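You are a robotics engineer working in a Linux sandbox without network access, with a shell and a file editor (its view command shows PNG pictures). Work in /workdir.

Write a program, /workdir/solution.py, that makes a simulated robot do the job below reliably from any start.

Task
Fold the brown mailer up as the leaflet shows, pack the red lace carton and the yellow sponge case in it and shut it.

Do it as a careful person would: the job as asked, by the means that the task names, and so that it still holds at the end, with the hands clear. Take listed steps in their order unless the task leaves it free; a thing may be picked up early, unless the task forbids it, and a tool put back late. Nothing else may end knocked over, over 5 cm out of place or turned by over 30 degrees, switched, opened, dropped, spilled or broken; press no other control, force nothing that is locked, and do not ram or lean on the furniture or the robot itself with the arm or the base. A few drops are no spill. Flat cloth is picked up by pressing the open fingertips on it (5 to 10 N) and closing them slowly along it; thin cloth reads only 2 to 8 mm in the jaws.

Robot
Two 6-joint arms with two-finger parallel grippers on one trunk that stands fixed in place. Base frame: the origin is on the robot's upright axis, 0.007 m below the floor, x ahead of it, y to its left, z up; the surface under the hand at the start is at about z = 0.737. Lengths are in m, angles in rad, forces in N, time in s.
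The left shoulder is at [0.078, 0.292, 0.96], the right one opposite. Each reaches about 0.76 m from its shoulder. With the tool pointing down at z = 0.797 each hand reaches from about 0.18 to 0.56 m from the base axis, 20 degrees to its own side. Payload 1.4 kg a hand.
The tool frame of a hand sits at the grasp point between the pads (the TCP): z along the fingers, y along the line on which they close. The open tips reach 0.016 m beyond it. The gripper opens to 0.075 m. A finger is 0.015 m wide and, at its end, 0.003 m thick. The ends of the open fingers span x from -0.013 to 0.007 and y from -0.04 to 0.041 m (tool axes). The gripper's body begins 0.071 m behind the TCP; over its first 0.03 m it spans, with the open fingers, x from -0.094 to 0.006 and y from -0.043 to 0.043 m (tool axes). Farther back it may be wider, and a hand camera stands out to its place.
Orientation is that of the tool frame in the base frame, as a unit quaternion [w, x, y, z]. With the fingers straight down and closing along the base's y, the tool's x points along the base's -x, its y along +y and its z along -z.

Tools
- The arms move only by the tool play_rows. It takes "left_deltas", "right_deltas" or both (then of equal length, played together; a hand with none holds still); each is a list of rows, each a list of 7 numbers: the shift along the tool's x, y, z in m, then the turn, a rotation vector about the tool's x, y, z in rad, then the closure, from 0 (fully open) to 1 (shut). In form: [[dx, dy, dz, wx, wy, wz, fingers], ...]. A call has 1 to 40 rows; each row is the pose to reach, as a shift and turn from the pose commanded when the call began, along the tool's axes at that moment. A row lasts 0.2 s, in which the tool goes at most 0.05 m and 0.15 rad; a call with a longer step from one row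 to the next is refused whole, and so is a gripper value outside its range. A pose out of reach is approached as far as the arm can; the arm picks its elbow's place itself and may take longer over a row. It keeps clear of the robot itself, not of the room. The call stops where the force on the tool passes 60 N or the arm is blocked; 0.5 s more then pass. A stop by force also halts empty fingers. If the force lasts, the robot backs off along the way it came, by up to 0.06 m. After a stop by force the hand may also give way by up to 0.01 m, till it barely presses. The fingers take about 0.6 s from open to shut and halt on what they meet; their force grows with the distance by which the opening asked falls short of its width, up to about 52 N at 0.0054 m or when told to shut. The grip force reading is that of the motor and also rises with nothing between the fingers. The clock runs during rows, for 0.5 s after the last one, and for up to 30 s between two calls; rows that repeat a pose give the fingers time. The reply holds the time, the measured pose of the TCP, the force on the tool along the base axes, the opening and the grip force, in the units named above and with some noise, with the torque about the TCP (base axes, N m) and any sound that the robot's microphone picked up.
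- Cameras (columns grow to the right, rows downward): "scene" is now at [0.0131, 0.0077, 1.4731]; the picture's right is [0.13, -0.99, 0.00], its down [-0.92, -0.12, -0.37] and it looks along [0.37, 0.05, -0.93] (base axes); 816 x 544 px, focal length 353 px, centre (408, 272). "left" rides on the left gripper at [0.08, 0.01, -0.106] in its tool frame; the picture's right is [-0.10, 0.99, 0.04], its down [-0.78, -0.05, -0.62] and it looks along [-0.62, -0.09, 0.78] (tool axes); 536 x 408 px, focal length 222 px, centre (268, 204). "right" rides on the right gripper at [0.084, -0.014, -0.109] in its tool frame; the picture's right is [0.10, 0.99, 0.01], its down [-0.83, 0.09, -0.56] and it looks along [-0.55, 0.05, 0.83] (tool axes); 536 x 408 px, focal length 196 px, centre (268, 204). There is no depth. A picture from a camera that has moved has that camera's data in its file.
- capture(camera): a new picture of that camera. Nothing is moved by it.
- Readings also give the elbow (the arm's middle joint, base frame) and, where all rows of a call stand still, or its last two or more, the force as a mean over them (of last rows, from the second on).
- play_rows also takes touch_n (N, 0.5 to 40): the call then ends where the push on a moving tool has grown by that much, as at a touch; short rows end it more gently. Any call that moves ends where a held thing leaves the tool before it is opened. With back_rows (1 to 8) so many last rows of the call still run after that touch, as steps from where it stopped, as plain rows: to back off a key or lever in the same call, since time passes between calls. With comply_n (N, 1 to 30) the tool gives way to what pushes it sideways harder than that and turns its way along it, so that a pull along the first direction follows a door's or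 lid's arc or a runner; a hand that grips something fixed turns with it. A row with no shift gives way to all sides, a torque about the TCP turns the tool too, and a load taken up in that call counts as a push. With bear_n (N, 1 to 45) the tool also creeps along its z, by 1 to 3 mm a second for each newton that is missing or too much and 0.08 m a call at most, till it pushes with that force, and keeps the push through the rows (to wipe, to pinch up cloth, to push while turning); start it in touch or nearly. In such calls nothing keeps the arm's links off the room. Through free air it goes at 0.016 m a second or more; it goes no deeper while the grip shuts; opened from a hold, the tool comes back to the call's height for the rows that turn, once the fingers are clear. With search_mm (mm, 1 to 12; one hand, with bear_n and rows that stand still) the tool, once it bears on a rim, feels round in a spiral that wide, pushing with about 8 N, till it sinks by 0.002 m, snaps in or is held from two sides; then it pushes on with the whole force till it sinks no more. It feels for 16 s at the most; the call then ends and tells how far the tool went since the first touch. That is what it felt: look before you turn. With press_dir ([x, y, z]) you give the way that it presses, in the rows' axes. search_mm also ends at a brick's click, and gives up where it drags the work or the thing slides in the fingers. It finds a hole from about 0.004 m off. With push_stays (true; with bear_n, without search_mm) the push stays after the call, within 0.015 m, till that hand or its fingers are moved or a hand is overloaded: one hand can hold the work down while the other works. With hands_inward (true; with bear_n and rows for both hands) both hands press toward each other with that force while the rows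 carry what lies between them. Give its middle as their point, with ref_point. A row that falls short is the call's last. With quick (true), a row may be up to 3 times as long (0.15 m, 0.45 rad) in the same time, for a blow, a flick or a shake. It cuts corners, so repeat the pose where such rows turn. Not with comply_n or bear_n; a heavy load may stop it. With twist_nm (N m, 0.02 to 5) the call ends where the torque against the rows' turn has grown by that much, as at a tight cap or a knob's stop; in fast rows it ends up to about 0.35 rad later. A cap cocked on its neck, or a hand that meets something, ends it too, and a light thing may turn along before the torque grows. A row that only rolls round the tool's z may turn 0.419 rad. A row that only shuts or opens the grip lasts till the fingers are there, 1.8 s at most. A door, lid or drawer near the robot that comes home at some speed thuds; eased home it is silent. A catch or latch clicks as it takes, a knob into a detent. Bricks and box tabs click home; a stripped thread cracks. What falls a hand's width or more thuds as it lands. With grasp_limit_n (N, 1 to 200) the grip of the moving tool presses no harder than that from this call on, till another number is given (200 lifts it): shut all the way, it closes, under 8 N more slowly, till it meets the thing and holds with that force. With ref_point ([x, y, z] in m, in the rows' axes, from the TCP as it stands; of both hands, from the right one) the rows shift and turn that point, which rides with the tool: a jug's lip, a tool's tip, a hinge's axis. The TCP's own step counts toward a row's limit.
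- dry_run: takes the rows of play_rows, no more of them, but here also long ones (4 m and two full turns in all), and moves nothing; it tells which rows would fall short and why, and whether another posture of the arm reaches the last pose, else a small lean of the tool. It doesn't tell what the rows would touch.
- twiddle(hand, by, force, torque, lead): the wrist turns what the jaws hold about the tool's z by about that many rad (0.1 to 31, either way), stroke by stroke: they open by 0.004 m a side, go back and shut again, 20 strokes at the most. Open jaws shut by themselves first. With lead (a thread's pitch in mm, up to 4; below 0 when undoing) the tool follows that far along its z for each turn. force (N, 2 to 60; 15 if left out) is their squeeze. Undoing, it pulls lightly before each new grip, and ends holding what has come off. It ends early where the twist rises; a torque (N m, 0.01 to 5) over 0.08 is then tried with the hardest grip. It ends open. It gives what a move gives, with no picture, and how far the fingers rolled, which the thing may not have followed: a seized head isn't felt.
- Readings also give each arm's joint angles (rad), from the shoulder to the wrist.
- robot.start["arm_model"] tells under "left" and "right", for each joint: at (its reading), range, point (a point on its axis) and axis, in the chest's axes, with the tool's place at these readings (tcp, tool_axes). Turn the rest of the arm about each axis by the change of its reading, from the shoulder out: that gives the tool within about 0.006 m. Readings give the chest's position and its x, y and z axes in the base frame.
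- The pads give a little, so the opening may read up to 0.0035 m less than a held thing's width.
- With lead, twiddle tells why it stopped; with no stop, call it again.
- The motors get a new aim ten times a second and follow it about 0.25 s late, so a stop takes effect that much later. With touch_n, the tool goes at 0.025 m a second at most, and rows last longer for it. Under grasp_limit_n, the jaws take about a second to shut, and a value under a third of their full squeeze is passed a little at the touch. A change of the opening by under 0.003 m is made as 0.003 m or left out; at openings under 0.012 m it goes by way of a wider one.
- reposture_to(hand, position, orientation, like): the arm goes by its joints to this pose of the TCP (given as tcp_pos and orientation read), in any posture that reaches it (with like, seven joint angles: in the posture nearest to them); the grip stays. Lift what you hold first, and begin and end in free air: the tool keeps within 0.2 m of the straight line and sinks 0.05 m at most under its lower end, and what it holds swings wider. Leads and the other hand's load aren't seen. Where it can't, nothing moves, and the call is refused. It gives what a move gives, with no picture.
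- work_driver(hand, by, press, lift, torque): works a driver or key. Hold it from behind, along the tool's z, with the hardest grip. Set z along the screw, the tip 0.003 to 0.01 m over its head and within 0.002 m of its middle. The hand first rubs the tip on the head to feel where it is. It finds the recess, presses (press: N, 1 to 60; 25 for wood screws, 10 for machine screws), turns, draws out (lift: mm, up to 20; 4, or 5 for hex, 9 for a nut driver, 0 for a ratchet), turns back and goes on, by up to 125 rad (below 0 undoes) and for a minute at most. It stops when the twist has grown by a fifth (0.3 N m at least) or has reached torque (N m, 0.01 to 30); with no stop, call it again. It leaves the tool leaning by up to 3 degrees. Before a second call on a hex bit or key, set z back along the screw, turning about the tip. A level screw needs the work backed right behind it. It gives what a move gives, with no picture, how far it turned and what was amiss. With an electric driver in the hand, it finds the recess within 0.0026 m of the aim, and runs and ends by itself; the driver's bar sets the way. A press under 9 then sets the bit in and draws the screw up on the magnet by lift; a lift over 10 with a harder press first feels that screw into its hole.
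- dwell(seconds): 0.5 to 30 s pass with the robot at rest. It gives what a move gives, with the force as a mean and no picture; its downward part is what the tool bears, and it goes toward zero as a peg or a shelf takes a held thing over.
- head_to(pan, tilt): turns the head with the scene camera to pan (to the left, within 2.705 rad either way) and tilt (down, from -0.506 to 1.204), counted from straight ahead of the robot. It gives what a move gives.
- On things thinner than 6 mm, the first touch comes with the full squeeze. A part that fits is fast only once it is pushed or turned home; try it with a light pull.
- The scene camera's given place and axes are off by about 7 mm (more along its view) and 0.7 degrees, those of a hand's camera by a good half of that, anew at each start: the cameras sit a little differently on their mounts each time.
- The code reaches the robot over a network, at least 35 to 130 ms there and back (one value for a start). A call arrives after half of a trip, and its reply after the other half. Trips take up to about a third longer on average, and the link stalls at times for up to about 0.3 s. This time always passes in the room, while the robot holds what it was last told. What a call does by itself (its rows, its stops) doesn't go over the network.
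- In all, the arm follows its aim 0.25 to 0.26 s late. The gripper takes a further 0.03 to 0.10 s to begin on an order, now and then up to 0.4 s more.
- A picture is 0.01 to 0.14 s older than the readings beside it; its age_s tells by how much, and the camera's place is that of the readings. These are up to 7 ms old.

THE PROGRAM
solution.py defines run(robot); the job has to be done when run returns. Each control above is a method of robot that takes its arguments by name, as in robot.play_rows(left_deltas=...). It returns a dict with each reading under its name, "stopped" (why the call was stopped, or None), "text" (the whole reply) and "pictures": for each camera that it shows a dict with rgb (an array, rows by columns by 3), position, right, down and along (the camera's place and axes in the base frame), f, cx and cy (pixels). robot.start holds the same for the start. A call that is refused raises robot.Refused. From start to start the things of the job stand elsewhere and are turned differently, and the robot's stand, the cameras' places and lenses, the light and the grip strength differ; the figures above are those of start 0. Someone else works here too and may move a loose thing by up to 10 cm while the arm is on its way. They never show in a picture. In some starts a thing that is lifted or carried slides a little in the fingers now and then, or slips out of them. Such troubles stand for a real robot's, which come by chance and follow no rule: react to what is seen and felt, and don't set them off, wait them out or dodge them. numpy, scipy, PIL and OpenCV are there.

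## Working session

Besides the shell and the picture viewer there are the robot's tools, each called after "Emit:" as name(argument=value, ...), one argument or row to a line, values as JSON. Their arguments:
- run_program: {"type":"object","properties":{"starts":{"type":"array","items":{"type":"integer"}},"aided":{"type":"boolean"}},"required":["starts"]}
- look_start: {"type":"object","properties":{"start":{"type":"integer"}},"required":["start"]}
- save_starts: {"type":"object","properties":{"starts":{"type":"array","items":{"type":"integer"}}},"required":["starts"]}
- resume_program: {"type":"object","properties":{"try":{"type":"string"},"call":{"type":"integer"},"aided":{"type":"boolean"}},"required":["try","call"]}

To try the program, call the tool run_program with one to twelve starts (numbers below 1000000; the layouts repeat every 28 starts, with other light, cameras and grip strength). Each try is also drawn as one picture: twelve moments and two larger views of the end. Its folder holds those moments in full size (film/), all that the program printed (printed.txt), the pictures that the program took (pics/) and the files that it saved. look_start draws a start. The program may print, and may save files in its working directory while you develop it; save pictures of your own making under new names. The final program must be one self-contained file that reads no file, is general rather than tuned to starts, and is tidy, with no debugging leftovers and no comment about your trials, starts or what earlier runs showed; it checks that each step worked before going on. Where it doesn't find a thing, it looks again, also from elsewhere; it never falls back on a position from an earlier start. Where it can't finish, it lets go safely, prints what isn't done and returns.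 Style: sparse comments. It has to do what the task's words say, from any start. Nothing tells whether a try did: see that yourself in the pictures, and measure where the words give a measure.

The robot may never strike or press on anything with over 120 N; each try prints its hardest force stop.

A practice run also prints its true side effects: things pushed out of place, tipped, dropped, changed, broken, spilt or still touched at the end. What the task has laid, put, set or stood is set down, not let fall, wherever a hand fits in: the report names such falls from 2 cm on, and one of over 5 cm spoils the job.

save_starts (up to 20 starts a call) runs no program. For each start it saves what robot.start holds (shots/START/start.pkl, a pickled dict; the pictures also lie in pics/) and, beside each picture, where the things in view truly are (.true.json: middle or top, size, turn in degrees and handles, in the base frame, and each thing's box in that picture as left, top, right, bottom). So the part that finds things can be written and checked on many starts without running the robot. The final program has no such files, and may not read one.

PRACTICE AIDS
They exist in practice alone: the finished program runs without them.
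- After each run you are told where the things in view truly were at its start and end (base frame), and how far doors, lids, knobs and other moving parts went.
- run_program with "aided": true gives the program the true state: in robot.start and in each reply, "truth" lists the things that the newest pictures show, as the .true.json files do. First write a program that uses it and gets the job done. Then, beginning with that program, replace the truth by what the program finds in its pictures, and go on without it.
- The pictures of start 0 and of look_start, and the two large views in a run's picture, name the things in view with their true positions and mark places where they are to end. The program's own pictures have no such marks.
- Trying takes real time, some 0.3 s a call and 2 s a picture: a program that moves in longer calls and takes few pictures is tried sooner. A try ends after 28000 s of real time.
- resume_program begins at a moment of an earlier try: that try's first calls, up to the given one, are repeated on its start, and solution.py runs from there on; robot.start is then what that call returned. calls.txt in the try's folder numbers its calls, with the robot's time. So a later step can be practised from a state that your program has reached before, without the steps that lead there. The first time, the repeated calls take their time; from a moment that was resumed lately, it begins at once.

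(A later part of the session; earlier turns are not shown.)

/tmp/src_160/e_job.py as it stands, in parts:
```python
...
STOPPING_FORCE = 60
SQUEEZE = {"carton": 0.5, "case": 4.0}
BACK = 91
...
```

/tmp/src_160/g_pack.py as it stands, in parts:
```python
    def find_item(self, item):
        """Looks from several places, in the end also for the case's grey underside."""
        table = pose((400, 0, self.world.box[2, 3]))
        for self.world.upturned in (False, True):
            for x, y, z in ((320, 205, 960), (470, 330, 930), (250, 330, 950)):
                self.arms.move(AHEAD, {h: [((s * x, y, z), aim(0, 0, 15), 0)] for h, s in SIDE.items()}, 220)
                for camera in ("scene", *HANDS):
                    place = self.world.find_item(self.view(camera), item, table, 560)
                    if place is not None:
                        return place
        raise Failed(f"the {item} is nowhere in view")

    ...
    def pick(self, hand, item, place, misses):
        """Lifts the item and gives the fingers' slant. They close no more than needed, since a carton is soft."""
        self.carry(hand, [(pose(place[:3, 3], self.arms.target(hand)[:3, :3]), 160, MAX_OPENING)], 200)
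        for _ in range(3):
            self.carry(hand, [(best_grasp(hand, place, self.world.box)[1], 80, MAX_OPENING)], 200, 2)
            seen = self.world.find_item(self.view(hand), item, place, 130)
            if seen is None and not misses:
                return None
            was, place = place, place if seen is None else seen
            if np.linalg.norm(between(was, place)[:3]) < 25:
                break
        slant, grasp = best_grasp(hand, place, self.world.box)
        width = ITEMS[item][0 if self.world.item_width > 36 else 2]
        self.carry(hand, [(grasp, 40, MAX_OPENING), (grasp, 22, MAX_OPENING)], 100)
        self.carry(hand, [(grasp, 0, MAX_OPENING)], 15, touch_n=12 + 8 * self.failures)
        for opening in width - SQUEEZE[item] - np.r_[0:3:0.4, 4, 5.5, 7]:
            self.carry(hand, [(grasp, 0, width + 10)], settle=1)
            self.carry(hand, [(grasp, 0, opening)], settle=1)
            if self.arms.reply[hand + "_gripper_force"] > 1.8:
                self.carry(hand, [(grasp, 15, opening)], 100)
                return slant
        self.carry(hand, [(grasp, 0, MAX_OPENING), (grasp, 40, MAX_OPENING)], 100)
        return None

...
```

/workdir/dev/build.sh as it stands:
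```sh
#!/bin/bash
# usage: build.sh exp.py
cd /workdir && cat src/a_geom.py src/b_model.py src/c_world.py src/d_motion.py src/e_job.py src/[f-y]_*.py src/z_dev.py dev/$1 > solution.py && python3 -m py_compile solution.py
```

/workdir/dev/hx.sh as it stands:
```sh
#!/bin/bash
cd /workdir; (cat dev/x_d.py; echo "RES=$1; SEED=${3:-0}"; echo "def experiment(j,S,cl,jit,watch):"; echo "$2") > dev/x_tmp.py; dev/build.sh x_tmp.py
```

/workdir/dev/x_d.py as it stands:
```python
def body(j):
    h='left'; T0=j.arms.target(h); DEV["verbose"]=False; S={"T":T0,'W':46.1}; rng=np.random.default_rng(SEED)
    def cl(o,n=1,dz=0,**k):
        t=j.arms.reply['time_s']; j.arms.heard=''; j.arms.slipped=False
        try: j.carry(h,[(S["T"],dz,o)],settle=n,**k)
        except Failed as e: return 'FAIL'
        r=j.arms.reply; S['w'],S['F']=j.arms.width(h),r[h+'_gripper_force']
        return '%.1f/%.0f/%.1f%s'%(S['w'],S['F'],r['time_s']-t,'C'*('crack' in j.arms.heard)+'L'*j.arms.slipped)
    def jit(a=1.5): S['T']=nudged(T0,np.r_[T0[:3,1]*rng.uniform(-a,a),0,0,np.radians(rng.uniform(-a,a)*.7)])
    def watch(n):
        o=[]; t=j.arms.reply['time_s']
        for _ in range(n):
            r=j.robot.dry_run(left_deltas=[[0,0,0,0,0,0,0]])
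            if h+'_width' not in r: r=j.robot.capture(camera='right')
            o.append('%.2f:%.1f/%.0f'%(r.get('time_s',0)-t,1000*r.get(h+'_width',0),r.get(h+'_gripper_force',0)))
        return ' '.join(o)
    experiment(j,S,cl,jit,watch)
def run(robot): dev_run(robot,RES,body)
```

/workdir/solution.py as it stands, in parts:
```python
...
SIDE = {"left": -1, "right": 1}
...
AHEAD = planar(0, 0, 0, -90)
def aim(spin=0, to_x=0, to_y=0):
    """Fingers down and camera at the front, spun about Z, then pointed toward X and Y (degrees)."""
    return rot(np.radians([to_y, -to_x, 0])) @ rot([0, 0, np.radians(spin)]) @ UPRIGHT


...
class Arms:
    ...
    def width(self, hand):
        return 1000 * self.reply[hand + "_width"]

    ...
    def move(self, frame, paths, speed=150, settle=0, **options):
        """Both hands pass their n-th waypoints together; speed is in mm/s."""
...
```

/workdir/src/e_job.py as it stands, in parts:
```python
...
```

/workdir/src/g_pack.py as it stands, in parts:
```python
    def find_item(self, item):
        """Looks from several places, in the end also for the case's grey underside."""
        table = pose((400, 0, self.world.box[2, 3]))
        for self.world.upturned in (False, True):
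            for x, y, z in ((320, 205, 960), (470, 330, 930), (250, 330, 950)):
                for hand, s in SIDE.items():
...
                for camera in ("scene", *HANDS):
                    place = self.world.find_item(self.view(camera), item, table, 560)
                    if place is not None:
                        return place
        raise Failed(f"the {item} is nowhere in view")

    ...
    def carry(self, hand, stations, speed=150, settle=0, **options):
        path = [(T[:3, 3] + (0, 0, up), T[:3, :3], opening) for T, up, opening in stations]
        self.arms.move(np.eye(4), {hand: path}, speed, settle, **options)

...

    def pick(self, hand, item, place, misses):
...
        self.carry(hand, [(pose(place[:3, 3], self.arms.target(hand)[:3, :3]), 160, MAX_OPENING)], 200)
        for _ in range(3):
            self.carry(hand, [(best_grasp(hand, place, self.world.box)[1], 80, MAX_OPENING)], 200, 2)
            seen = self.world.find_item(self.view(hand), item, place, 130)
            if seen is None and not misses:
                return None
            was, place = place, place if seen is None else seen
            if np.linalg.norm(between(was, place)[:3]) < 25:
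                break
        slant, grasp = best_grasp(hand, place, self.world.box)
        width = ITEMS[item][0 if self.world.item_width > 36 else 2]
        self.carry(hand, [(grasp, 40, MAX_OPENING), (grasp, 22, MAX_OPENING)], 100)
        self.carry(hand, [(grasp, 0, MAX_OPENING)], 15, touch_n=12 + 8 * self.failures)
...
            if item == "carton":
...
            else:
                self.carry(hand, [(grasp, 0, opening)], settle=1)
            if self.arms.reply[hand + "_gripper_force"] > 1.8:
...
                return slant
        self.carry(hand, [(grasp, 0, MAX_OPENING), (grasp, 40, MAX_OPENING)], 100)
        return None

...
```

```bash
cd /workdir; R=$(ls -d runs/* | tail -1); grep -v '^#' $R/log.txt | cut -c1-1500; dev/hx.sh "('126_start285',184); PLAN=((48.1,2.8,60),)" "$(cat /tmp/expR.txt)"
```

```text
> 48.1 2.8 8.0>5.3/2^ 8.4>5.8/2 7.7>5.1/2 8.2>5.5/2^ 8.4>6.0/2 8.0>4.7/4 7.5>5.1/2 8.0>5.3/1 8.4>5.8/2 7.7>4.4/4^ 8.4>5.5/1 8.4>5.5/0 7.5>4.2/4^ 8.4>5.3/0 8.4>5.5/0 8.4>4.9/2^ 8.0>4.4/3 8.4>5.5/0 8.6>5.5/0 8.6>5.5/0 7.5>5.1/2 8.0>4.4/2/1.5^ 8.4>5.5/0 7.5>5.1/2 8.0>5.1/1 8.2>4.7/3 7.5>4.9/1 8.0>4.4/3^ 8.4>5.5/0 8.4>5.5/0 8.4>5.5/0 8.4>5.5/0 8.6>5.5/1 7.5>4.9/2 8.0>4.4/3 8.4>5.5/0 8.6>5.5/0 7.5>5.1/2 8.0>5.1/2 8.4>5.5/1 8.4>5.5/0 8.4>5.5/0/1.4 8.4>5.5/0 8.4>5.5/0 8.6>5.5/0 7.5>4.2/4^ 8.4>5.5/1 8.4>5.5/0 8.4>5.5/0 8.4>5.5/0 8.4>5.5/0 8.6>5.5/0 8.6>4.9/2 8.0>5.1/0 8.2>5.3/2 8.4>4.9/2 7.7>5.1/1/2.5L 8.2>5.3/1 8.4>5.5/0 8.4>5.5/0
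```

Emit:
resume_program(
  try="126_start285",
  call=184,
  aided=false,
)

```text
start 285: the program ran to its end; ended at 783 s after 300 calls; force stops 0; side effects: none; picture: runs/166_start285/film.png
truly, at the start (base frame, m): brown mailer middle [0.338, -0.094, 0.727], turned -143.0 degrees; red lace carton middle [0.392, 0.267, 0.734], turned 66.0 degrees; brown mailer inside top [0.34, -0.097, 0.728], turned -143.0 degrees; yellow sponge case middle [0.331, -0.421, 0.734], turned 40.0 degrees; brown mailer left front ear middle [0.387, 0.065, 0.727], turned to -0.0 degrees (shut 90.0, open 0.0); brown mailer front wall middle [0.279, -0.016, 0.727], turned to 0.0 degrees (shut 90.0, open 0.0); brown mailer left outer wall middle [0.449, -0.009, 0.727], turned to 0.0 degrees (shut 90.0, open 0.0); brown mailer left wall top middle [0.477, 0.012, 0.727], turned to 0.0 degrees (shut 90.0, open 0.0); brown mailer right back ear middle [0.288, -0.252, 0.727], turned to 0.0 degrees (shut 90.0, open 0.0); brown mailer left inner wall middle [0.504, 0.032, 0.727], turned to 0.0 degrees (shut 90.0, open 0.0); brown mailer right lid wing middle [0.36, -0.323, 0.727], turned to 0.0 degrees (shut 90.0, open 0.0); brown mailer right outer wall middle [0.226, -0.178, 0.727], turned to 0.0 degrees (shut 90.0, open 0.0); brown mailer right wall top middle [0.198, -0.199, 0.727], turned to 0.0 degrees (shut 90.0, open 0.0); brown mailer right front ear middle [0.172, -0.098, 0.727], turned to -0.0 degrees (shut 90.0, open 0.0); brown mailer back wall middle [0.397, -0.172, 0.727], turned to -0.0 degrees (shut 90.0, open 0.0); brown mailer right inner wall middle [0.171, -0.22, 0.727], turned to 0.0 degrees (shut 90.0, open 0.0)
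truly, at the end (base frame, m): brown mailer middle [0.379, -0.065, 0.727], turned -92.0 degrees; red lace carton middle [0.393, 0.268, 0.734], turned 66.0 degrees; brown mailer inside top [0.383, -0.065, 0.728], turned -92.0 degrees; yellow sponge case middle [0.331, -0.421, 0.734], turned 40.0 degrees; brown mailer left outer wall middle [0.382, 0.043, 0.759], turned to 89.6 degrees (shut 90.0, open 0.0); brown mailer left back ear middle [0.419, 0.039, 0.758], turned to 89.6 degrees (shut 90.0, open 0.0); brown mailer left front ear middle [0.345, 0.041, 0.758], turned to 89.6 degrees (shut 90.0, open 0.0); brown mailer left inner wall middle [0.382, 0.036, 0.759], turned to 88.2 degrees (shut 90.0, open 0.0); brown mailer left wall top middle [0.382, 0.04, 0.79], turned to 91.1 degrees (shut 90.0, open 0.0); brown mailer left lid wing middle [0.451, 0.053, 0.857], turned to 0.4 degrees (shut 90.0, open 0.0); lace stud middle [0.638, 0.259, 0.742], turned -95.0 degrees; lace stud middle [0.642, 0.301, 0.742], turned -95.0 degrees; lace stud middle [0.646, 0.343, 0.742], turned -95.0 degrees; lace holder middle [0.669, 0.256, 0.732], turned -95.0 degrees; brown mailer right wall top middle [0.376, -0.17, 0.79], turned to 91.0 degrees (shut 90.0, open 0.0); brown mailer right front ear middle [0.339, -0.169, 0.758], turned to 89.6 degrees (shut 90.0, open 0.0)
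truly, parts that move: brown mailer left front ear turns from 90 (shut) to 0 (open) degrees: -0 at the start, -27.9 to 148.9 on the way, 89.6 at the end; brown mailer front wall turns from 90 (shut) to 0 (open) degrees: 0 at the start, 0 to 146.6 on the way, 89.1 at the end; brown mailer left outer wall turns from 90 (shut) to 0 (open) degrees: 0 at the start, -0.1 to 90.4 on the way, 89.6 at the end; brown mailer left wall top turns from 90 (shut) to 0 (open) degrees: 0 at the start, 0 to 99 on the way, 91.1 at the end; brown mailer right back ear turns from 90 (shut) to 0 (open) degrees: 0 at the start, 0 to 150.6 on the way, 89.6 at the end; brown mailer left inner wall turns from 90 (shut) to 0 (open) degrees: 0 at the start, 0 to 110.9 on the way, 88.2 at the end; brown mailer right lid wing turns from 90 (shut) to 0 (open) degrees: 0 at the start, 0 to 0 on the way, 0 at the end; brown mailer right outer wall turns from 90 (shut) to 0 (open) degrees: 0 at the start, 0 to 90.4 on the way, 89.6 at the end
```

```bash
cd /workdir; R=$(ls -d runs/* | tail -1); grep -v '^#' $R/log.txt | cut -c1-1500
```

```text
> 48.1 2.8 8.1>5.6/4/1.4^ 7.7>5.0/8 8.1>5.8/4 7.7>5.4/5^ 8.5>6.0/2 7.9>5.4/4 8.5>5.8/2/2.1L^ 7.9>5.4/4 8.5>5.8/1 7.9>5.4/4^ 8.5>5.8/2 7.9>5.4/4 8.5>5.8/2 7.9>5.2/8 8.3>5.2/6 8.3>5.2/5^ 8.3>5.8/2 7.7>5.0/8 8.1>5.2/7^ 8.3>5.2/6 8.3>5.8/2 7.7>5.4/4^ 8.5>5.8/2 7.9>5.0/7 8.1>5.6/3^ 7.7>5.4/5 8.5>5.4/6 8.5>5.4/5^ 8.5>5.8/2 7.7>5.2/8 8.3>5.8/3^ 7.7>5.4/4 8.5>5.8/1 7.9>5.0/8/2.1L^ 8.1>5.2/7 8.3>5.8/3 7.7>5.4/4^ 8.5>5.8/2 7.9>5.2/8/2.2L 8.3>5.6/3^ 7.7>5.0/9 8.1>5.2/6 8.3>5.8/2/2.3L 7.7>5.4/5 8.5>5.8/2 7.9>5.4/4^ 8.5>5.8/2 7.9>5.0/8 8.1>5.8/3^ 7.7>5.0/8 8.1>5.8/4 7.7>5.4/5^ 8.5>5.4/6 8.5>5.8/2 7.9>5.4/4^ 8.5>5.8/2 7.9>5.2/8/2.1L 8.3>5.8/3^ 7.7>5.0/8 8.1>5.6/3
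```

```bash
cd /workdir; diff -r /tmp/src_160 src && echo same; python3 - <<'E'
p='src/g_pack.py'; s=open(p).read()
old='''        for opening in width - SQUEEZE[item] - np.r_[0:3:0.4, 4, 5.5, 7]:
            self.carry(hand, [(grasp, 0, width + 10)], settle=1)
            self.carry(hand, [(grasp, 0, opening)], settle=1)
            if self.arms.reply[hand + "_gripper_force"] > 1.8:
                self.carry(hand, [(grasp, 15, opening)], 100)
                return slant
'''
new='''        for opening in width - SQUEEZE[item] - np.r_[0:3:0.5, 3.5, 5, 6.5]:
            self.carry(hand, [(grasp, 0, width + 12)], settle=1)
            if item == "carton":
                self.close_gently(hand, grasp, opening)
            else:
                self.carry(hand, [(grasp, 0, opening)], settle=1)
            if self.arms.reply[hand + "_gripper_force"] > 1.8:
                self.carry(hand, [(grasp, 15, self.arms.opening[hand])], 100)
                return slant
'''
assert old in s; s=s.replace(old,new)
old='''    def pick(self, hand, item, place, misses):
        """Lifts the item and gives the fingers' slant. They close no more than needed, since a carton is soft."""
'''
new='''    def close_gently(self, hand, grasp, opening):
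        """The jaws move by 3 mm at the least: only the end of one such step meets the carton."""
        self.carry(hand, [(grasp, 0, opening + 3)], settle=1, grasp_limit_n=200)
        self.carry(hand, [(grasp, 0, self.arms.width(hand) - 2.8)], settle=2, grasp_limit_n=1)

    def pick(self, hand, item, place, misses):
        """Lifts the item and gives the fingers' slant."""
'''
assert old in s; s=s.replace(old,new)
old='''                self.arms.move(AHEAD, {h: [((s * x, y, z), aim(0, 0, 15), 0)] for h, s in SIDE.items()}, 220)
'''
new='''                for hand, s in SIDE.items():
                    self.arms.move(AHEAD, {hand: [((s * x, y, z), aim(0, 0, 15), 0)]}, 220, grasp_limit_n=200)
'''
assert old in s; s=s.replace(old,new)
open(p,'w').write(s)
E
sed -i 's/SQUEEZE = {"carton": 0.5, "case": 4.0}/SQUEEZE = {"carton": 1.0, "case": 4.0}/' src/e_job.py; grep -n SQUEEZE src/*.py; dev/final.sh; cp solution.py /tmp/solution_167.py; rm -rf /tmp/src_167; cp -r src /tmp/src_167; cat dev/x.py
```

```text
same
src/e_job.py:13:SQUEEZE = {"carton": 1.0, "case": 4.0}
src/g_pack.py:43:        for opening in width - SQUEEZE[item] - np.r_[0:3:0.5, 3.5, 5, 6.5]:
 1487  8735 71548 solution.py
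def body(j,first=0,last=99):
    for k,(name,f,*a) in list(enumerate(j.steps()))[first:last+1]:
        print('==',k,name,'after call',DEV['call']); DEV['step']=k
        if j.attempt(f,*a): print('GAVE UP'); return
    j.park(*HANDS); j.view('scene'); print('DONE')
def run(robot): dev_run(robot, None, body)
```

```bash
cd /workdir; dev/build.sh x.py; echo ok
```

```text
ok
```

Emit:
run_program(
  starts=[345,351,311,0,10,25],
  aided=true,
)

```text
start 345: the program ran to its end; ended at 663 s after 290 calls; force stops 0; side effects: none; picture: runs/167_start345/film.png
truly, at the start (base frame, m): brown mailer middle [0.374, -0.028, 0.739], turned -86.0 degrees; red lace carton middle [0.346, 0.283, 0.747], turned -129.0 degrees; brown mailer inside top [0.378, -0.028, 0.741], turned -86.0 degrees; yellow sponge case middle [0.363, -0.463, 0.747], turned 161.0 degrees; brown mailer left front ear middle [0.268, 0.1, 0.739], turned to -0.0 degrees (shut 90.0, open 0.0); brown mailer right front ear middle [0.287, -0.169, 0.739], turned to -0.0 degrees (shut 90.0, open 0.0); brown mailer left outer wall middle [0.364, 0.112, 0.739], turned to 0.0 degrees (shut 90.0, open 0.0); brown mailer left wall top middle [0.362, 0.147, 0.739], turned to 0.0 degrees (shut 90.0, open 0.0); brown mailer front wall middle [0.276, -0.035, 0.739], turned to 0.0 degrees (shut 90.0, open 0.0); brown mailer left inner wall middle [0.359, 0.181, 0.739], turned to 0.0 degrees (shut 90.0, open 0.0); brown mailer right outer wall middle [0.384, -0.168, 0.739], turned to 0.0 degrees (shut 90.0, open 0.0); brown mailer right wall top middle [0.386, -0.202, 0.739], turned to 0.0 degrees (shut 90.0, open 0.0); brown mailer right inner wall middle [0.389, -0.237, 0.739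], turned to 0.0 degrees (shut 90.0, open 0.0); brown mailer left back ear middle [0.461, 0.113, 0.739], turned to 0.0 degrees (shut 90.0, open 0.0); brown mailer right back ear middle [0.48, -0.156, 0.739], turned to 0.0 degrees (shut 90.0, open 0.0); brown mailer back wall middle [0.472, -0.021, 0.739], turned to -0.0 degrees (shut 90.0, open 0.0)
truly, at the end (base frame, m): red lace carton middle [0.412, -0.006, 0.75], turned 177.0 degrees; brown mailer right wall top middle [0.395, -0.15, 0.802], turned to 91.5 degrees (shut 90.0, open 0.0); brown mailer right outer wall middle [0.395, -0.154, 0.771], turned to 89.6 degrees (shut 90.0, open 0.0); brown mailer right inner wall middle [0.395, -0.146, 0.771], turned to 87.8 degrees (shut 90.0, open 0.0); brown mailer right lid wing middle [0.395, -0.142, 0.776], turned to 89.1 degrees (shut 90.0, open 0.0); lace stud middle [0.609, 0.384, 0.755], turned -88.0 degrees; lace stud middle [0.61, 0.342, 0.755], turned -88.0 degrees; lace stud middle [0.611, 0.3, 0.755], turned -88.0 degrees; brown mailer left wall top middle [0.407, 0.06, 0.802], turned to 93.3 degrees (shut 90.0, open 0.0); orange elastic lace middle [0.64, 0.384, 0.755]; lace stud middle [0.612, 0.258, 0.755], turned -88.0 degrees; brown mailer left outer wall middle [0.407, 0.063, 0.771], turned to 89.6 degrees (shut 90.0, open 0.0); orange elastic lace middle [0.641, 0.342, 0.755]; brown mailer lid middle [0.401, -0.045, 0.8], turned to 91.0 degrees (shut 90.0, open 0.0); brown mailer front wall middle [0.334, -0.041, 0.771], turned to 89.3 degrees (shut 90.0, open 0.0); brown mailer left inner wall middle [0.407, 0.056, 0.771], turned to 86.0 degrees (shut 90.0, open 0.0)
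truly, parts that move: brown mailer left front ear turns from 90 (shut) to 0 (open) degrees: -0 at the start, -19.4 to 147 on the way, 89.6 at the end; brown mailer right front ear turns from 90 (shut) to 0 (open) degrees: -0 at the start, -19.4 to 149.3 on the way, 89.6 at the end; brown mailer left outer wall turns from 90 (shut) to 0 (open) degrees: 0 at the start, 0 to 90.4 on the way, 89.6 at the end; brown mailer left wall top turns from 90 (shut) to 0 (open) degrees: 0 at the start, 0 to 99 on the way, 93.3 at the end; brown mailer front wall turns from 90 (shut) to 0 (open) degrees: 0 at the start, 0 to 143.3 on the way, 89.3 at the end; brown mailer left inner wall turns from 90 (shut) to 0 (open) degrees: 0 at the start, 0 to 111.3 on the way, 86 at the end; brown mailer right outer wall turns from 90 (shut) to 0 (open) degrees: 0 at the start, 0 to 90.4 on the way, 89.6 at the end; brown mailer right wall top turns from 90 (shut) to 0 (open) degrees: 0 at the start, 0 to 99.3 on the way, 91.5 at the end

start 351: the program ran to its end; ended at 629 s after 285 calls; force stops 0; side effects: none; picture: runs/167_start351/film.png
truly, at the start (base frame, m): brown mailer middle [0.36, -0.061, 0.74], turned -104.0 degrees; red lace carton middle [0.372, 0.286, 0.747], turned 100.0 degrees; brown mailer inside top [0.364, -0.062, 0.741], turned -104.0 degrees; yellow sponge case middle [0.391, -0.431, 0.747], turned -21.0 degrees; brown mailer right outer wall middle [0.327, -0.197, 0.74], turned to 0.0 degrees (shut 90.0, open 0.0); brown mailer right wall top middle [0.319, -0.231, 0.74], turned to 0.0 degrees (shut 90.0, open 0.0); brown mailer left front ear middle [0.298, 0.093, 0.74], turned to -0.0 degrees (shut 90.0, open 0.0); brown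 mailer right inner wall middle [0.311, -0.264, 0.74], turned to 0.0 degrees (shut 90.0, open 0.0); brown mailer front wall middle [0.265, -0.038, 0.74], turned to 0.0 degrees (shut 90.0, open 0.0); brown mailer right back ear middle [0.422, -0.214, 0.74], turned to 0.0 degrees (shut 90.0, open 0.0); brown mailer right front ear middle [0.234, -0.169, 0.74], turned to -0.0 degrees (shut 90.0, open 0.0); brown mailer left outer wall middle [0.393, 0.075, 0.74], turned to 0.0 degrees (shut 90.0, open 0.0); brown mailer left wall top middle [0.401, 0.109, 0.74], turned to 0.0 degrees (shut 90.0, open 0.0); brown mailer left inner wall middle [0.409, 0.143, 0.74], turned to 0.0 degrees (shut 90.0, open 0.0); brown mailer back wall middle [0.455, -0.084, 0.74], turned to -0.0 degrees (shut 90.0, open 0.0); brown mailer right lid wing middle [0.522, -0.224, 0.74], turned to 0.0 degrees (shut 90.0, open 0.0)
truly, at the end (base frame, m): red lace carton middle [0.429, 0.008, 0.75], turned -176.0 degrees; brown mailer right wall top middle [0.43, -0.137, 0.803], turned to 91.7 degrees (shut 90.0, open 0.0); brown mailer right outer wall middle [0.43, -0.141, 0.772], turned to 89.6 degrees (shut 90.0, open 0.0); brown mailer right inner wall middle [0.43, -0.134, 0.772], turned to 87.6 degrees (shut 90.0, open 0.0); brown mailer right lid wing middle [0.429, -0.13, 0.777], turned to 89.1 degrees (shut 90.0, open 0.0); lace stud middle [0.615, 0.407, 0.755], turned -85.0 degrees; lace stud middle [0.619, 0.366, 0.755], turned -85.0 degrees; brown mailer left wall top middle [0.416, 0.072, 0.803], turned to 90.8 degrees (shut 90.0, open 0.0); lace stud middle [0.623, 0.324, 0.755], turned -85.0 degrees; brown mailer left outer wall middle [0.416, 0.076, 0.772], turned to 89.6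 degrees (shut 90.0, open 0.0); lace stud middle [0.627, 0.282, 0.755], turned -85.0 degrees; orange elastic lace middle [0.646, 0.41, 0.755]; brown mailer left inner wall middle [0.417, 0.069, 0.772], turned to 88.6 degrees (shut 90.0, open 0.0); brown mailer left lid wing middle [0.417, 0.065, 0.777], turned to 89.1 degrees (shut 90.0, open 0.0); orange elastic lace middle [0.65, 0.368, 0.755]; orange elastic lace middle [0.654, 0.327, 0.755]
truly, parts that move: brown mailer right outer wall turns from 90 (shut) to 0 (open) degrees: 0 at the start, 0 to 90.4 on the way, 89.6 at the end; brown mailer right wall top turns from 90 (shut) to 0 (open) degrees: 0 at the start, 0 to 99.1 on the way, 91.7 at the end; brown mailer left front ear turns from 90 (shut) to 0 (open) degrees: -0 at the start, -44.7 to 149 on the way, 89.6 at the end; brown mailer right inner wall turns from 90 (shut) to 0 (open) degrees: 0 at the start, 0 to 110.3 on the way, 87.6 at the end; brown mailer front wall turns from 90 (shut) to 0 (open) degrees: 0 at the start, 0 to 151 on the way, 89.2 at the end; brown mailer right back ear turns from 90 (shut) to 0 (open) degrees: 0 at the start, 0 to 148.4 on the way, 89.6 at the end; brown mailer right front ear turns from 90 (shut) to 0 (open) degrees: -0 at the start, -44.7 to 147.4 on the way, 89.6 at the end; brown mailer left outer wall turns from 90 (shut) to 0 (open) degrees: 0 at the start, -0.3 to 90.4 on the way, 89.6 at the end

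start 311: the program ran to its end; ended at 634 s after 283 calls; force stops 0; side effects: none; picture: runs/167_start311/film.png
truly, at the start (base frame, m): brown mailer middle [0.34, -0.049, 0.731], turned -82.0 degrees; red lace carton middle [0.35, 0.299, 0.739], turned -67.0 degrees; brown mailer inside top [0.344, -0.049, 0.733], turned -82.0 degrees; yellow sponge case middle [0.362, -0.417, 0.739], turned -63.0 degrees; brown mailer right outer wall middle [0.36, -0.188, 0.731], turned to 0.0 degrees (shut 90.0, open 0.0); brown mailer right wall top middle [0.365, -0.222, 0.731], turned to 0.0 degrees (shut 90.0, open 0.0); brown mailer right inner wall middle [0.37, -0.256, 0.731], turned to 0.0 degrees (shut 90.0, open 0.0); brown mailer right front ear middle [0.264, -0.197, 0.731], turned to -0.0 degrees (shut 90.0, open 0.0); brown mailer right back ear middle [0.455, -0.168, 0.731], turned to 0.0 degrees (shut 90.0, open 0.0); brown mailer left front ear middle [0.224, 0.07, 0.731], turned to -0.0 degrees (shut 90.0, open 0.0); brown mailer left outer wall middle [0.319, 0.089, 0.731], turned to 0.0 degrees (shut 90.0, open 0.0); brown mailer left wall top middle [0.314, 0.124, 0.731], turned to 0.0 degrees (shut 90.0, open 0.0); brown mailer front wall middle [0.243, -0.064, 0.731], turned to 0.0 degrees (shut 90.0, open 0.0); brown mailer left inner wall middle [0.309, 0.158, 0.731], turned to 0.0 degrees (shut 90.0, open 0.0); brown mailer back wall middle [0.437, -0.035, 0.731], turned to -0.0 degrees (shut 90.0, open 0.0); brown mailer left back ear middle [0.416, 0.098, 0.731], turned to 0.0 degrees (shut 90.0, open 0.0)
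truly, at the end (base frame, m): red lace carton middle [0.411, 0.017, 0.742], turned -3.0 degrees; brown mailer right wall top middle [0.395, -0.128, 0.794], turned to 90.2 degrees (shut 90.0, open 0.0); brown mailer right outer wall middle [0.395, -0.131, 0.763], turned to 89.6 degrees (shut 90.0, open 0.0); brown mailer right inner wall middle [0.395, -0.124, 0.763], turned to 89.1 degrees (shut 90.0, open 0.0); brown mailer right lid wing middle [0.395, -0.12, 0.768], turned to 89.8 degrees (shut 90.0, open 0.0); brown mailer left wall top middle [0.405, 0.082, 0.795], turned to 88.0 degrees (shut 90.0, open 0.0); brown mailer left outer wall middle [0.405, 0.086, 0.763], turned to 89.6 degrees (shut 90.0, open 0.0); brown mailer left inner wall middle [0.405, 0.078, 0.764], turned to 91.4 degrees (shut 90.0, open 0.0); brown mailer left lid wing middle [0.404, 0.074, 0.768], turned to 89.1 degrees (shut 90.0, open 0.0); brown mailer lid middle [0.401, -0.023, 0.792], turned to 90.9 degrees (shut 90.0, open 0.0); lace stud middle [0.661, 0.367, 0.747], turned -92.0 degrees; brown mailer front wall middle [0.333, -0.02, 0.763], turned to 89.2 degrees (shut 90.0, open 0.0); brown mailer tuck flap middle [0.336, -0.02, 0.762], turned to 88.7 degrees (shut 90.0, open 0.0); lace stud middle [0.66, 0.325, 0.747], turned -92.0 degrees; lace stud middle [0.659, 0.283, 0.747], turned -92.0 degrees; red t-shirt middle [0.697, -0.469, 0.762], its own corners (two of the hem, then the upper outer ends) [[0.618, -0.472, 0.731], [0.69, -0.465, 0.731], [0.744, -0.569, 0.731], [0.645, -0.391, 0.731]], the middle of its top edge [0.78, -0.494, 0.735], 20% lying open
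truly, parts that move: brown mailer right outer wall turns from 90 (shut) to 0 (open) degrees: 0 at the start, 0 to 90.3 on the way, 89.6 at the end; brown mailer right wall top turns from 90 (shut) to 0 (open) degrees: 0 at the start, 0 to 98.4 on the way, 90.2 at the end; brown mailer right inner wall turns from 90 (shut) to 0 (open) degrees: 0 at the start, 0 to 108.2 on the way, 89.1 at the end; brown mailer right front ear turns from 90 (shut) to 0 (open) degrees: -0 at the start, -27.9 to 148.4 on the way, 89.6 at the end; brown mailer right back ear turns from 90 (shut) to 0 (open) degrees: 0 at the start, 0 to 147.7 on the way, 89.6 at the end; brown mailer left front ear turns from 90 (shut) to 0 (open) degrees: -0 at the start, -27.9 to 147.8 on the way, 89.6 at the end; brown mailer left outer wall turns from 90 (shut) to 0 (open) degrees: 0 at the start, -0.3 to 90.4 on the way, 89.6 at the end; brown mailer left wall top turns from 90 (shut) to 0 (open) degrees: 0 at the start, 0 to 90.2 on the way, 88 at the end

start 0: the program ran to its end; ended at 684 s after 307 calls; force stops 0; side effects: none; picture: runs/167_start0/film.png
truly, at the start (base frame, m): brown mailer middle [0.301, 0.052, 0.739], turned -75.0 degrees; red lace carton middle [0.296, 0.432, 0.746], turned -166.0 degrees; brown mailer inside top [0.305, 0.053, 0.74], turned -75.0 degrees; yellow sponge case middle [0.341, -0.282, 0.746], turned 173.0 degrees; brown mailer right outer wall middle [0.338, -0.083, 0.739], turned to 0.0 degrees (shut 90.0, open 0.0); brown mailer right wall top middle [0.347, -0.117, 0.739], turned to 0.0 degrees (shut 90.0, open 0.0); brown mailer right inner wall middle [0.356, -0.15, 0.739], turned to 0.0 degrees (shut 90.0, open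 0.0); brown mailer right front ear middle [0.243, -0.104, 0.739], turned to -0.0 degrees (shut 90.0, open 0.0); brown mailer right back ear middle [0.43, -0.053, 0.739], turned to 0.0 degrees (shut 90.0, open 0.0); brown mailer front wall middle [0.207, 0.026, 0.739], turned to 0.0 degrees (shut 90.0, open 0.0); brown mailer left outer wall middle [0.264, 0.187, 0.739], turned to 0.0 degrees (shut 90.0, open 0.0); brown mailer back wall middle [0.396, 0.078, 0.739], turned to -0.0 degrees (shut 90.0, open 0.0); brown mailer left wall top middle [0.255, 0.22, 0.739], turned to 0.0 degrees (shut 90.0, open 0.0); brown mailer left back ear middle [0.358, 0.207, 0.739], turned to 0.0 degrees (shut 90.0, open 0.0); brown mailer left inner wall middle [0.246, 0.253, 0.739], turned to 0.0 degrees (shut 90.0, open 0.0); brown mailer left front ear middle [0.172, 0.156, 0.739], turned to -0.0 degrees (shut 90.0, open 0.0)
truly, at the end (base frame, m): lace stud middle [0.564, 0.486, 0.754], turned -84.0 degrees; brown mailer left wall top middle [0.418, 0.118, 0.802], turned to 91.6 degrees (shut 90.0, open 0.0); lace stud middle [0.559, 0.528, 0.754], turned -84.0 degrees; brown mailer left outer wall middle [0.418, 0.121, 0.77], turned to 89.6 degrees (shut 90.0, open 0.0); brown mailer right wall top middle [0.414, -0.093, 0.802], turned to 91.2 degrees (shut 90.0, open 0.0); brown mailer left inner wall middle [0.418, 0.114, 0.771], turned to 87.8 degrees (shut 90.0, open 0.0); brown mailer left lid wing middle [0.417, 0.11, 0.776], turned to 89.1 degrees (shut 90.0, open 0.0); lace holder middle [0.599, 0.448, 0.744], turned -84.0 degrees; brown mailer right outer wall middle [0.414, -0.096, 0.77], turned to 89.6 degrees (shut 90.0, open 0.0); brown mailer right inner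 wall middle [0.414, -0.089, 0.771], turned to 88.2 degrees (shut 90.0, open 0.0); brown mailer right lid wing middle [0.414, -0.085, 0.776], turned to 89.1 degrees (shut 90.0, open 0.0); brown mailer front wall middle [0.349, 0.014, 0.77], turned to 89.2 degrees (shut 90.0, open 0.0); brown mailer lid middle [0.416, 0.013, 0.799], turned to 90.9 degrees (shut 90.0, open 0.0); red t-shirt middle [0.705, -0.296, 0.769], its own corners (two of the hem, then the upper outer ends) [[0.627, -0.309, 0.739], [0.698, -0.293, 0.739], [0.765, -0.389, 0.738], [0.643, -0.225, 0.738]], the middle of its top edge [0.791, -0.31, 0.742], 20% lying open
truly, parts that move: brown mailer right outer wall turns from 90 (shut) to 0 (open) degrees: 0 at the start, -0.1 to 90.4 on the way, 89.6 at the end; brown mailer right wall top turns from 90 (shut) to 0 (open) degrees: 0 at the start, 0 to 98.9 on the way, 91.2 at the end; brown mailer right inner wall turns from 90 (shut) to 0 (open) degrees: 0 at the start, 0 to 110.7 on the way, 88.2 at the end; brown mailer right front ear turns from 90 (shut) to 0 (open) degrees: -0 at the start, -31.8 to 147.8 on the way, 89.6 at the end; brown mailer right back ear turns from 90 (shut) to 0 (open) degrees: 0 at the start, 0 to 145.7 on the way, 89.6 at the end; brown mailer front wall turns from 90 (shut) to 0 (open) degrees: 0 at the start, 0 to 147.8 on the way, 89.2 at the end; brown mailer left outer wall turns from 90 (shut) to 0 (open) degrees: 0 at the start, 0 to 90.4 on the way, 89.6 at the end; brown mailer back wall turns from 90 (shut) to 0 (open) degrees: -0 at the start, -0 to 91.2 on the way, 91.2 at the end

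start 10: the program ran to its end; ended at 646 s after 285 calls; force stops 0; side effects: none; picture: runs/167_start10/film.png
truly, at the start (base frame, m): brown mailer middle [0.38, -0.124, 0.722], turned -82.0 degrees; red lace carton middle [0.434, 0.281, 0.729], turned 109.0 degrees; brown mailer inside top [0.384, -0.123, 0.723], turned -82.0 degrees; yellow sponge case middle [0.319, -0.49, 0.729], turned -118.0 degrees; brown mailer right inner wall middle [0.408, -0.331, 0.722], turned to 0.0 degrees (shut 90.0, open 0.0); brown mailer right wall top middle [0.404, -0.297, 0.722], turned to 0.0 degrees (shut 90.0, open 0.0); brown mailer right front ear middle [0.302, -0.271, 0.722], turned to -0.0 degrees (shut 90.0, open 0.0); brown mailer right outer wall middle [0.399, -0.263, 0.722], turned to 0.0 degrees (shut 90.0, open 0.0); brown mailer right back ear middle [0.494, -0.245, 0.722], turned to 0.0 degrees (shut 90.0, open 0.0); brown mailer left front ear middle [0.266, -0.003, 0.722], turned to -0.0 degrees (shut 90.0, open 0.0); brown mailer left wall top middle [0.357, 0.049, 0.722], turned to 0.0 degrees (shut 90.0, open 0.0); brown mailer left inner wall middle [0.352, 0.083, 0.722], turned to 0.0 degrees (shut 90.0, open 0.0); brown mailer left outer wall middle [0.361, 0.015, 0.722], turned to 0.0 degrees (shut 90.0, open 0.0); brown mailer front wall middle [0.283, -0.137, 0.722], turned to 0.0 degrees (shut 90.0, open 0.0); brown mailer back wall middle [0.477, -0.111, 0.722], turned to -0.0 degrees (shut 90.0, open 0.0); brown mailer left back ear middle [0.458, 0.023, 0.722], turned to 0.0 degrees (shut 90.0, open 0.0)
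truly, at the end (base frame, m): brown mailer middle [0.396, -0.04, 0.722], turned -95.0 degrees; red lace carton middle [0.409, -0.001, 0.732], turned 176.0 degrees; brown mailer inside top [0.4, -0.04, 0.723], turned -95.0 degrees; brown mailer right wall top middle [0.388, -0.144, 0.785], turned to 90.6 degrees (shut 90.0, open 0.0); brown mailer right outer wall middle [0.388, -0.148, 0.754], turned to 89.6 degrees (shut 90.0, open 0.0); brown mailer right inner wall middle [0.388, -0.141, 0.754], turned to 88.8 degrees (shut 90.0, open 0.0); brown mailer right lid wing middle [0.388, -0.137, 0.759], turned to 89.1 degrees (shut 90.0, open 0.0); brown mailer left wall top middle [0.405, 0.065, 0.785], turned to 92.0 degrees (shut 90.0, open 0.0); brown mailer left outer wall middle [0.405, 0.069, 0.754], turned to 89.6 degrees (shut 90.0, open 0.0); brown mailer left inner wall middle [0.404, 0.061, 0.754], turned to 87.3 degrees (shut 90.0, open 0.0); brown mailer left lid wing middle [0.404, 0.058, 0.759], turned to 89.1 degrees (shut 90.0, open 0.0); brown mailer lid middle [0.397, -0.04, 0.783], turned to 91.1 degrees (shut 90.0, open 0.0); brown mailer front wall middle [0.329, -0.034, 0.753], turned to 89.3 degrees (shut 90.0, open 0.0); brown mailer tuck flap middle [0.333, -0.035, 0.752], turned to 88.4 degrees (shut 90.0, open 0.0); brown mailer back wall middle [0.462, -0.045, 0.754], turned to 90.9 degrees (shut 90.0, open 0.0); red t-shirt middle [0.683, -0.52, 0.752], its own corners (two of the hem, then the upper outer ends) [[0.604, -0.516, 0.722], [0.677, -0.515, 0.722], [0.722, -0.623, 0.721], [0.637, -0.438, 0.721]], the middle of its top edge [0.764, -0.551, 0.725], 20% lying open
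truly, parts that move: brown mailer right inner wall turns from 90 (shut) to 0 (open) degrees: 0 at the start, 0 to 109.8 on the way, 88.8 at the end; brown mailer right wall top turns from 90 (shut) to 0 (open) degrees: 0 at the start, 0 to 99 on the way, 90.6 at the end; brown mailer right front ear turns from 90 (shut) to 0 (open) degrees: -0 at the start, -35 to 148.1 on the way, 89.6 at the end; brown mailer right outer wall turns from 90 (shut) to 0 (open) degrees: 0 at the start, 0 to 90.4 on the way, 89.6 at the end; brown mailer right back ear turns from 90 (shut) to 0 (open) degrees: 0 at the start, 0 to 147.8 on the way, 89.6 at the end; brown mailer left front ear turns from 90 (shut) to 0 (open) degrees: -0 at the start, -35 to 147.8 on the way, 89.6 at the end; brown mailer left wall top turns from 90 (shut) to 0 (open) degrees: 0 at the start, 0 to 97.6 on the way, 92 at the end; brown mailer left inner wall turns from 90 (shut) to 0 (open) degrees: 0 at the start, 0 to 111.8 on the way, 87.3 at the end

start 25: the program ran to its end; ended at 693 s after 311 calls; force stops 1, the hardest at 60 N; side effects: none; picture: runs/167_start25/film.png
truly, at the start (base frame, m): brown mailer middle [0.339, -0.026, 0.727], turned -68.0 degrees; red lace carton middle [0.396, 0.353, 0.735], turned 77.0 degrees; brown mailer inside top [0.342, -0.024, 0.729], turned -68.0 degrees; yellow sponge case middle [0.34, -0.44, 0.735], turned 33.0 degrees; brown mailer left outer wall middle [0.287, 0.104, 0.727], turned to 0.0 degrees (shut 90.0, open 0.0); brown mailer left wall top middle [0.274, 0.137, 0.727], turned to 0.0 degrees (shut 90.0, open 0.0); brown mailer left back ear middle [0.379, 0.135, 0.727], turned to 0.0 degrees (shut 90.0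, open 0.0); brown mailer left inner wall middle [0.261, 0.168, 0.727], turned to 0.0 degrees (shut 90.0, open 0.0); brown mailer left front ear middle [0.199, 0.064, 0.727], turned to -0.0 degrees (shut 90.0, open 0.0); brown mailer back wall middle [0.43, 0.01, 0.727], turned to -0.0 degrees (shut 90.0, open 0.0); brown mailer left lid wing middle [0.476, 0.158, 0.727], turned to 0.0 degrees (shut 90.0, open 0.0); brown mailer front wall middle [0.248, -0.062, 0.727], turned to 0.0 degrees (shut 90.0, open 0.0); brown mailer lid middle [0.519, 0.046, 0.727], turned to 0.0 degrees (shut 90.0, open 0.0); brown mailer right outer wall middle [0.39, -0.156, 0.727], turned to 0.0 degrees (shut 90.0, open 0.0); brown mailer right back ear middle [0.478, -0.116, 0.727], turned to 0.0 degrees (shut 90.0, open 0.0); brown mailer tuck flap middle [0.606, 0.08, 0.727], turned to -0.0 degrees (shut 90.0, open 0.0)
truly, at the end (base frame, m): red lace carton middle [0.396, 0.042, 0.738], turned -5.0 degrees; brown mailer left wall top middle [0.392, 0.107, 0.79], turned to 90.1 degrees (shut 90.0, open 0.0); brown mailer right wall top middle [0.374, -0.103, 0.79], turned to 89.6 degrees (shut 90.0, open 0.0); brown mailer left outer wall middle [0.393, 0.11, 0.759], turned to 89.6 degrees (shut 90.0, open 0.0); brown mailer right outer wall middle [0.373, -0.106, 0.759], turned to 89.6 degrees (shut 90.0, open 0.0); brown mailer left inner wall middle [0.392, 0.103, 0.759], turned to 89.2 degrees (shut 90.0, open 0.0); brown mailer right inner wall middle [0.374, -0.099, 0.759], turned to 89.8 degrees (shut 90.0, open 0.0); brown mailer right lid wing middle [0.374, -0.095, 0.764], turned to 89.1 degrees (shut 90.0, open 0.0); lace stud middle [0.633, 0.379, 0.743], turned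 -91.0 degrees; lace stud middle [0.634, 0.421, 0.743], turned -91.0 degrees; lace stud middle [0.633, 0.337, 0.743], turned -91.0 degrees; lace stud middle [0.632, 0.295, 0.743], turned -91.0 degrees; lace stud middle [0.632, 0.253, 0.743], turned -91.0 degrees; orange elastic lace middle [0.664, 0.378, 0.743]; orange elastic lace middle [0.665, 0.42, 0.743]; orange elastic lace middle [0.664, 0.336, 0.743]
truly, parts that move: brown mailer left outer wall turns from 90 (shut) to 0 (open) degrees: 0 at the start, -0.3 to 90.4 on the way, 89.6 at the end; brown mailer left wall top turns from 90 (shut) to 0 (open) degrees: 0 at the start, 0 to 98.9 on the way, 90.1 at the end; brown mailer left back ear turns from 90 (shut) to 0 (open) degrees: 0 at the start, 0 to 148.6 on the way, 89.6 at the end; brown mailer left inner wall turns from 90 (shut) to 0 (open) degrees: 0 at the start, 0 to 110.6 on the way, 89.2 at the end; brown mailer left front ear turns from 90 (shut) to 0 (open) degrees: -0 at the start, -32.6 to 146 on the way, 89.6 at the end; brown mailer back wall turns from 90 (shut) to 0 (open) degrees: -0 at the start, -0.3 to 91.2 on the way, 91.1 at the end; brown mailer left lid wing turns from 90 (shut) to 0 (open) degrees: 0 at the start, 0 to 152.7 on the way, 89 at the end; brown mailer front wall turns from 90 (shut) to 0 (open) degrees: 0 at the start, 0 to 148 on the way, 89.2 at the end
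```

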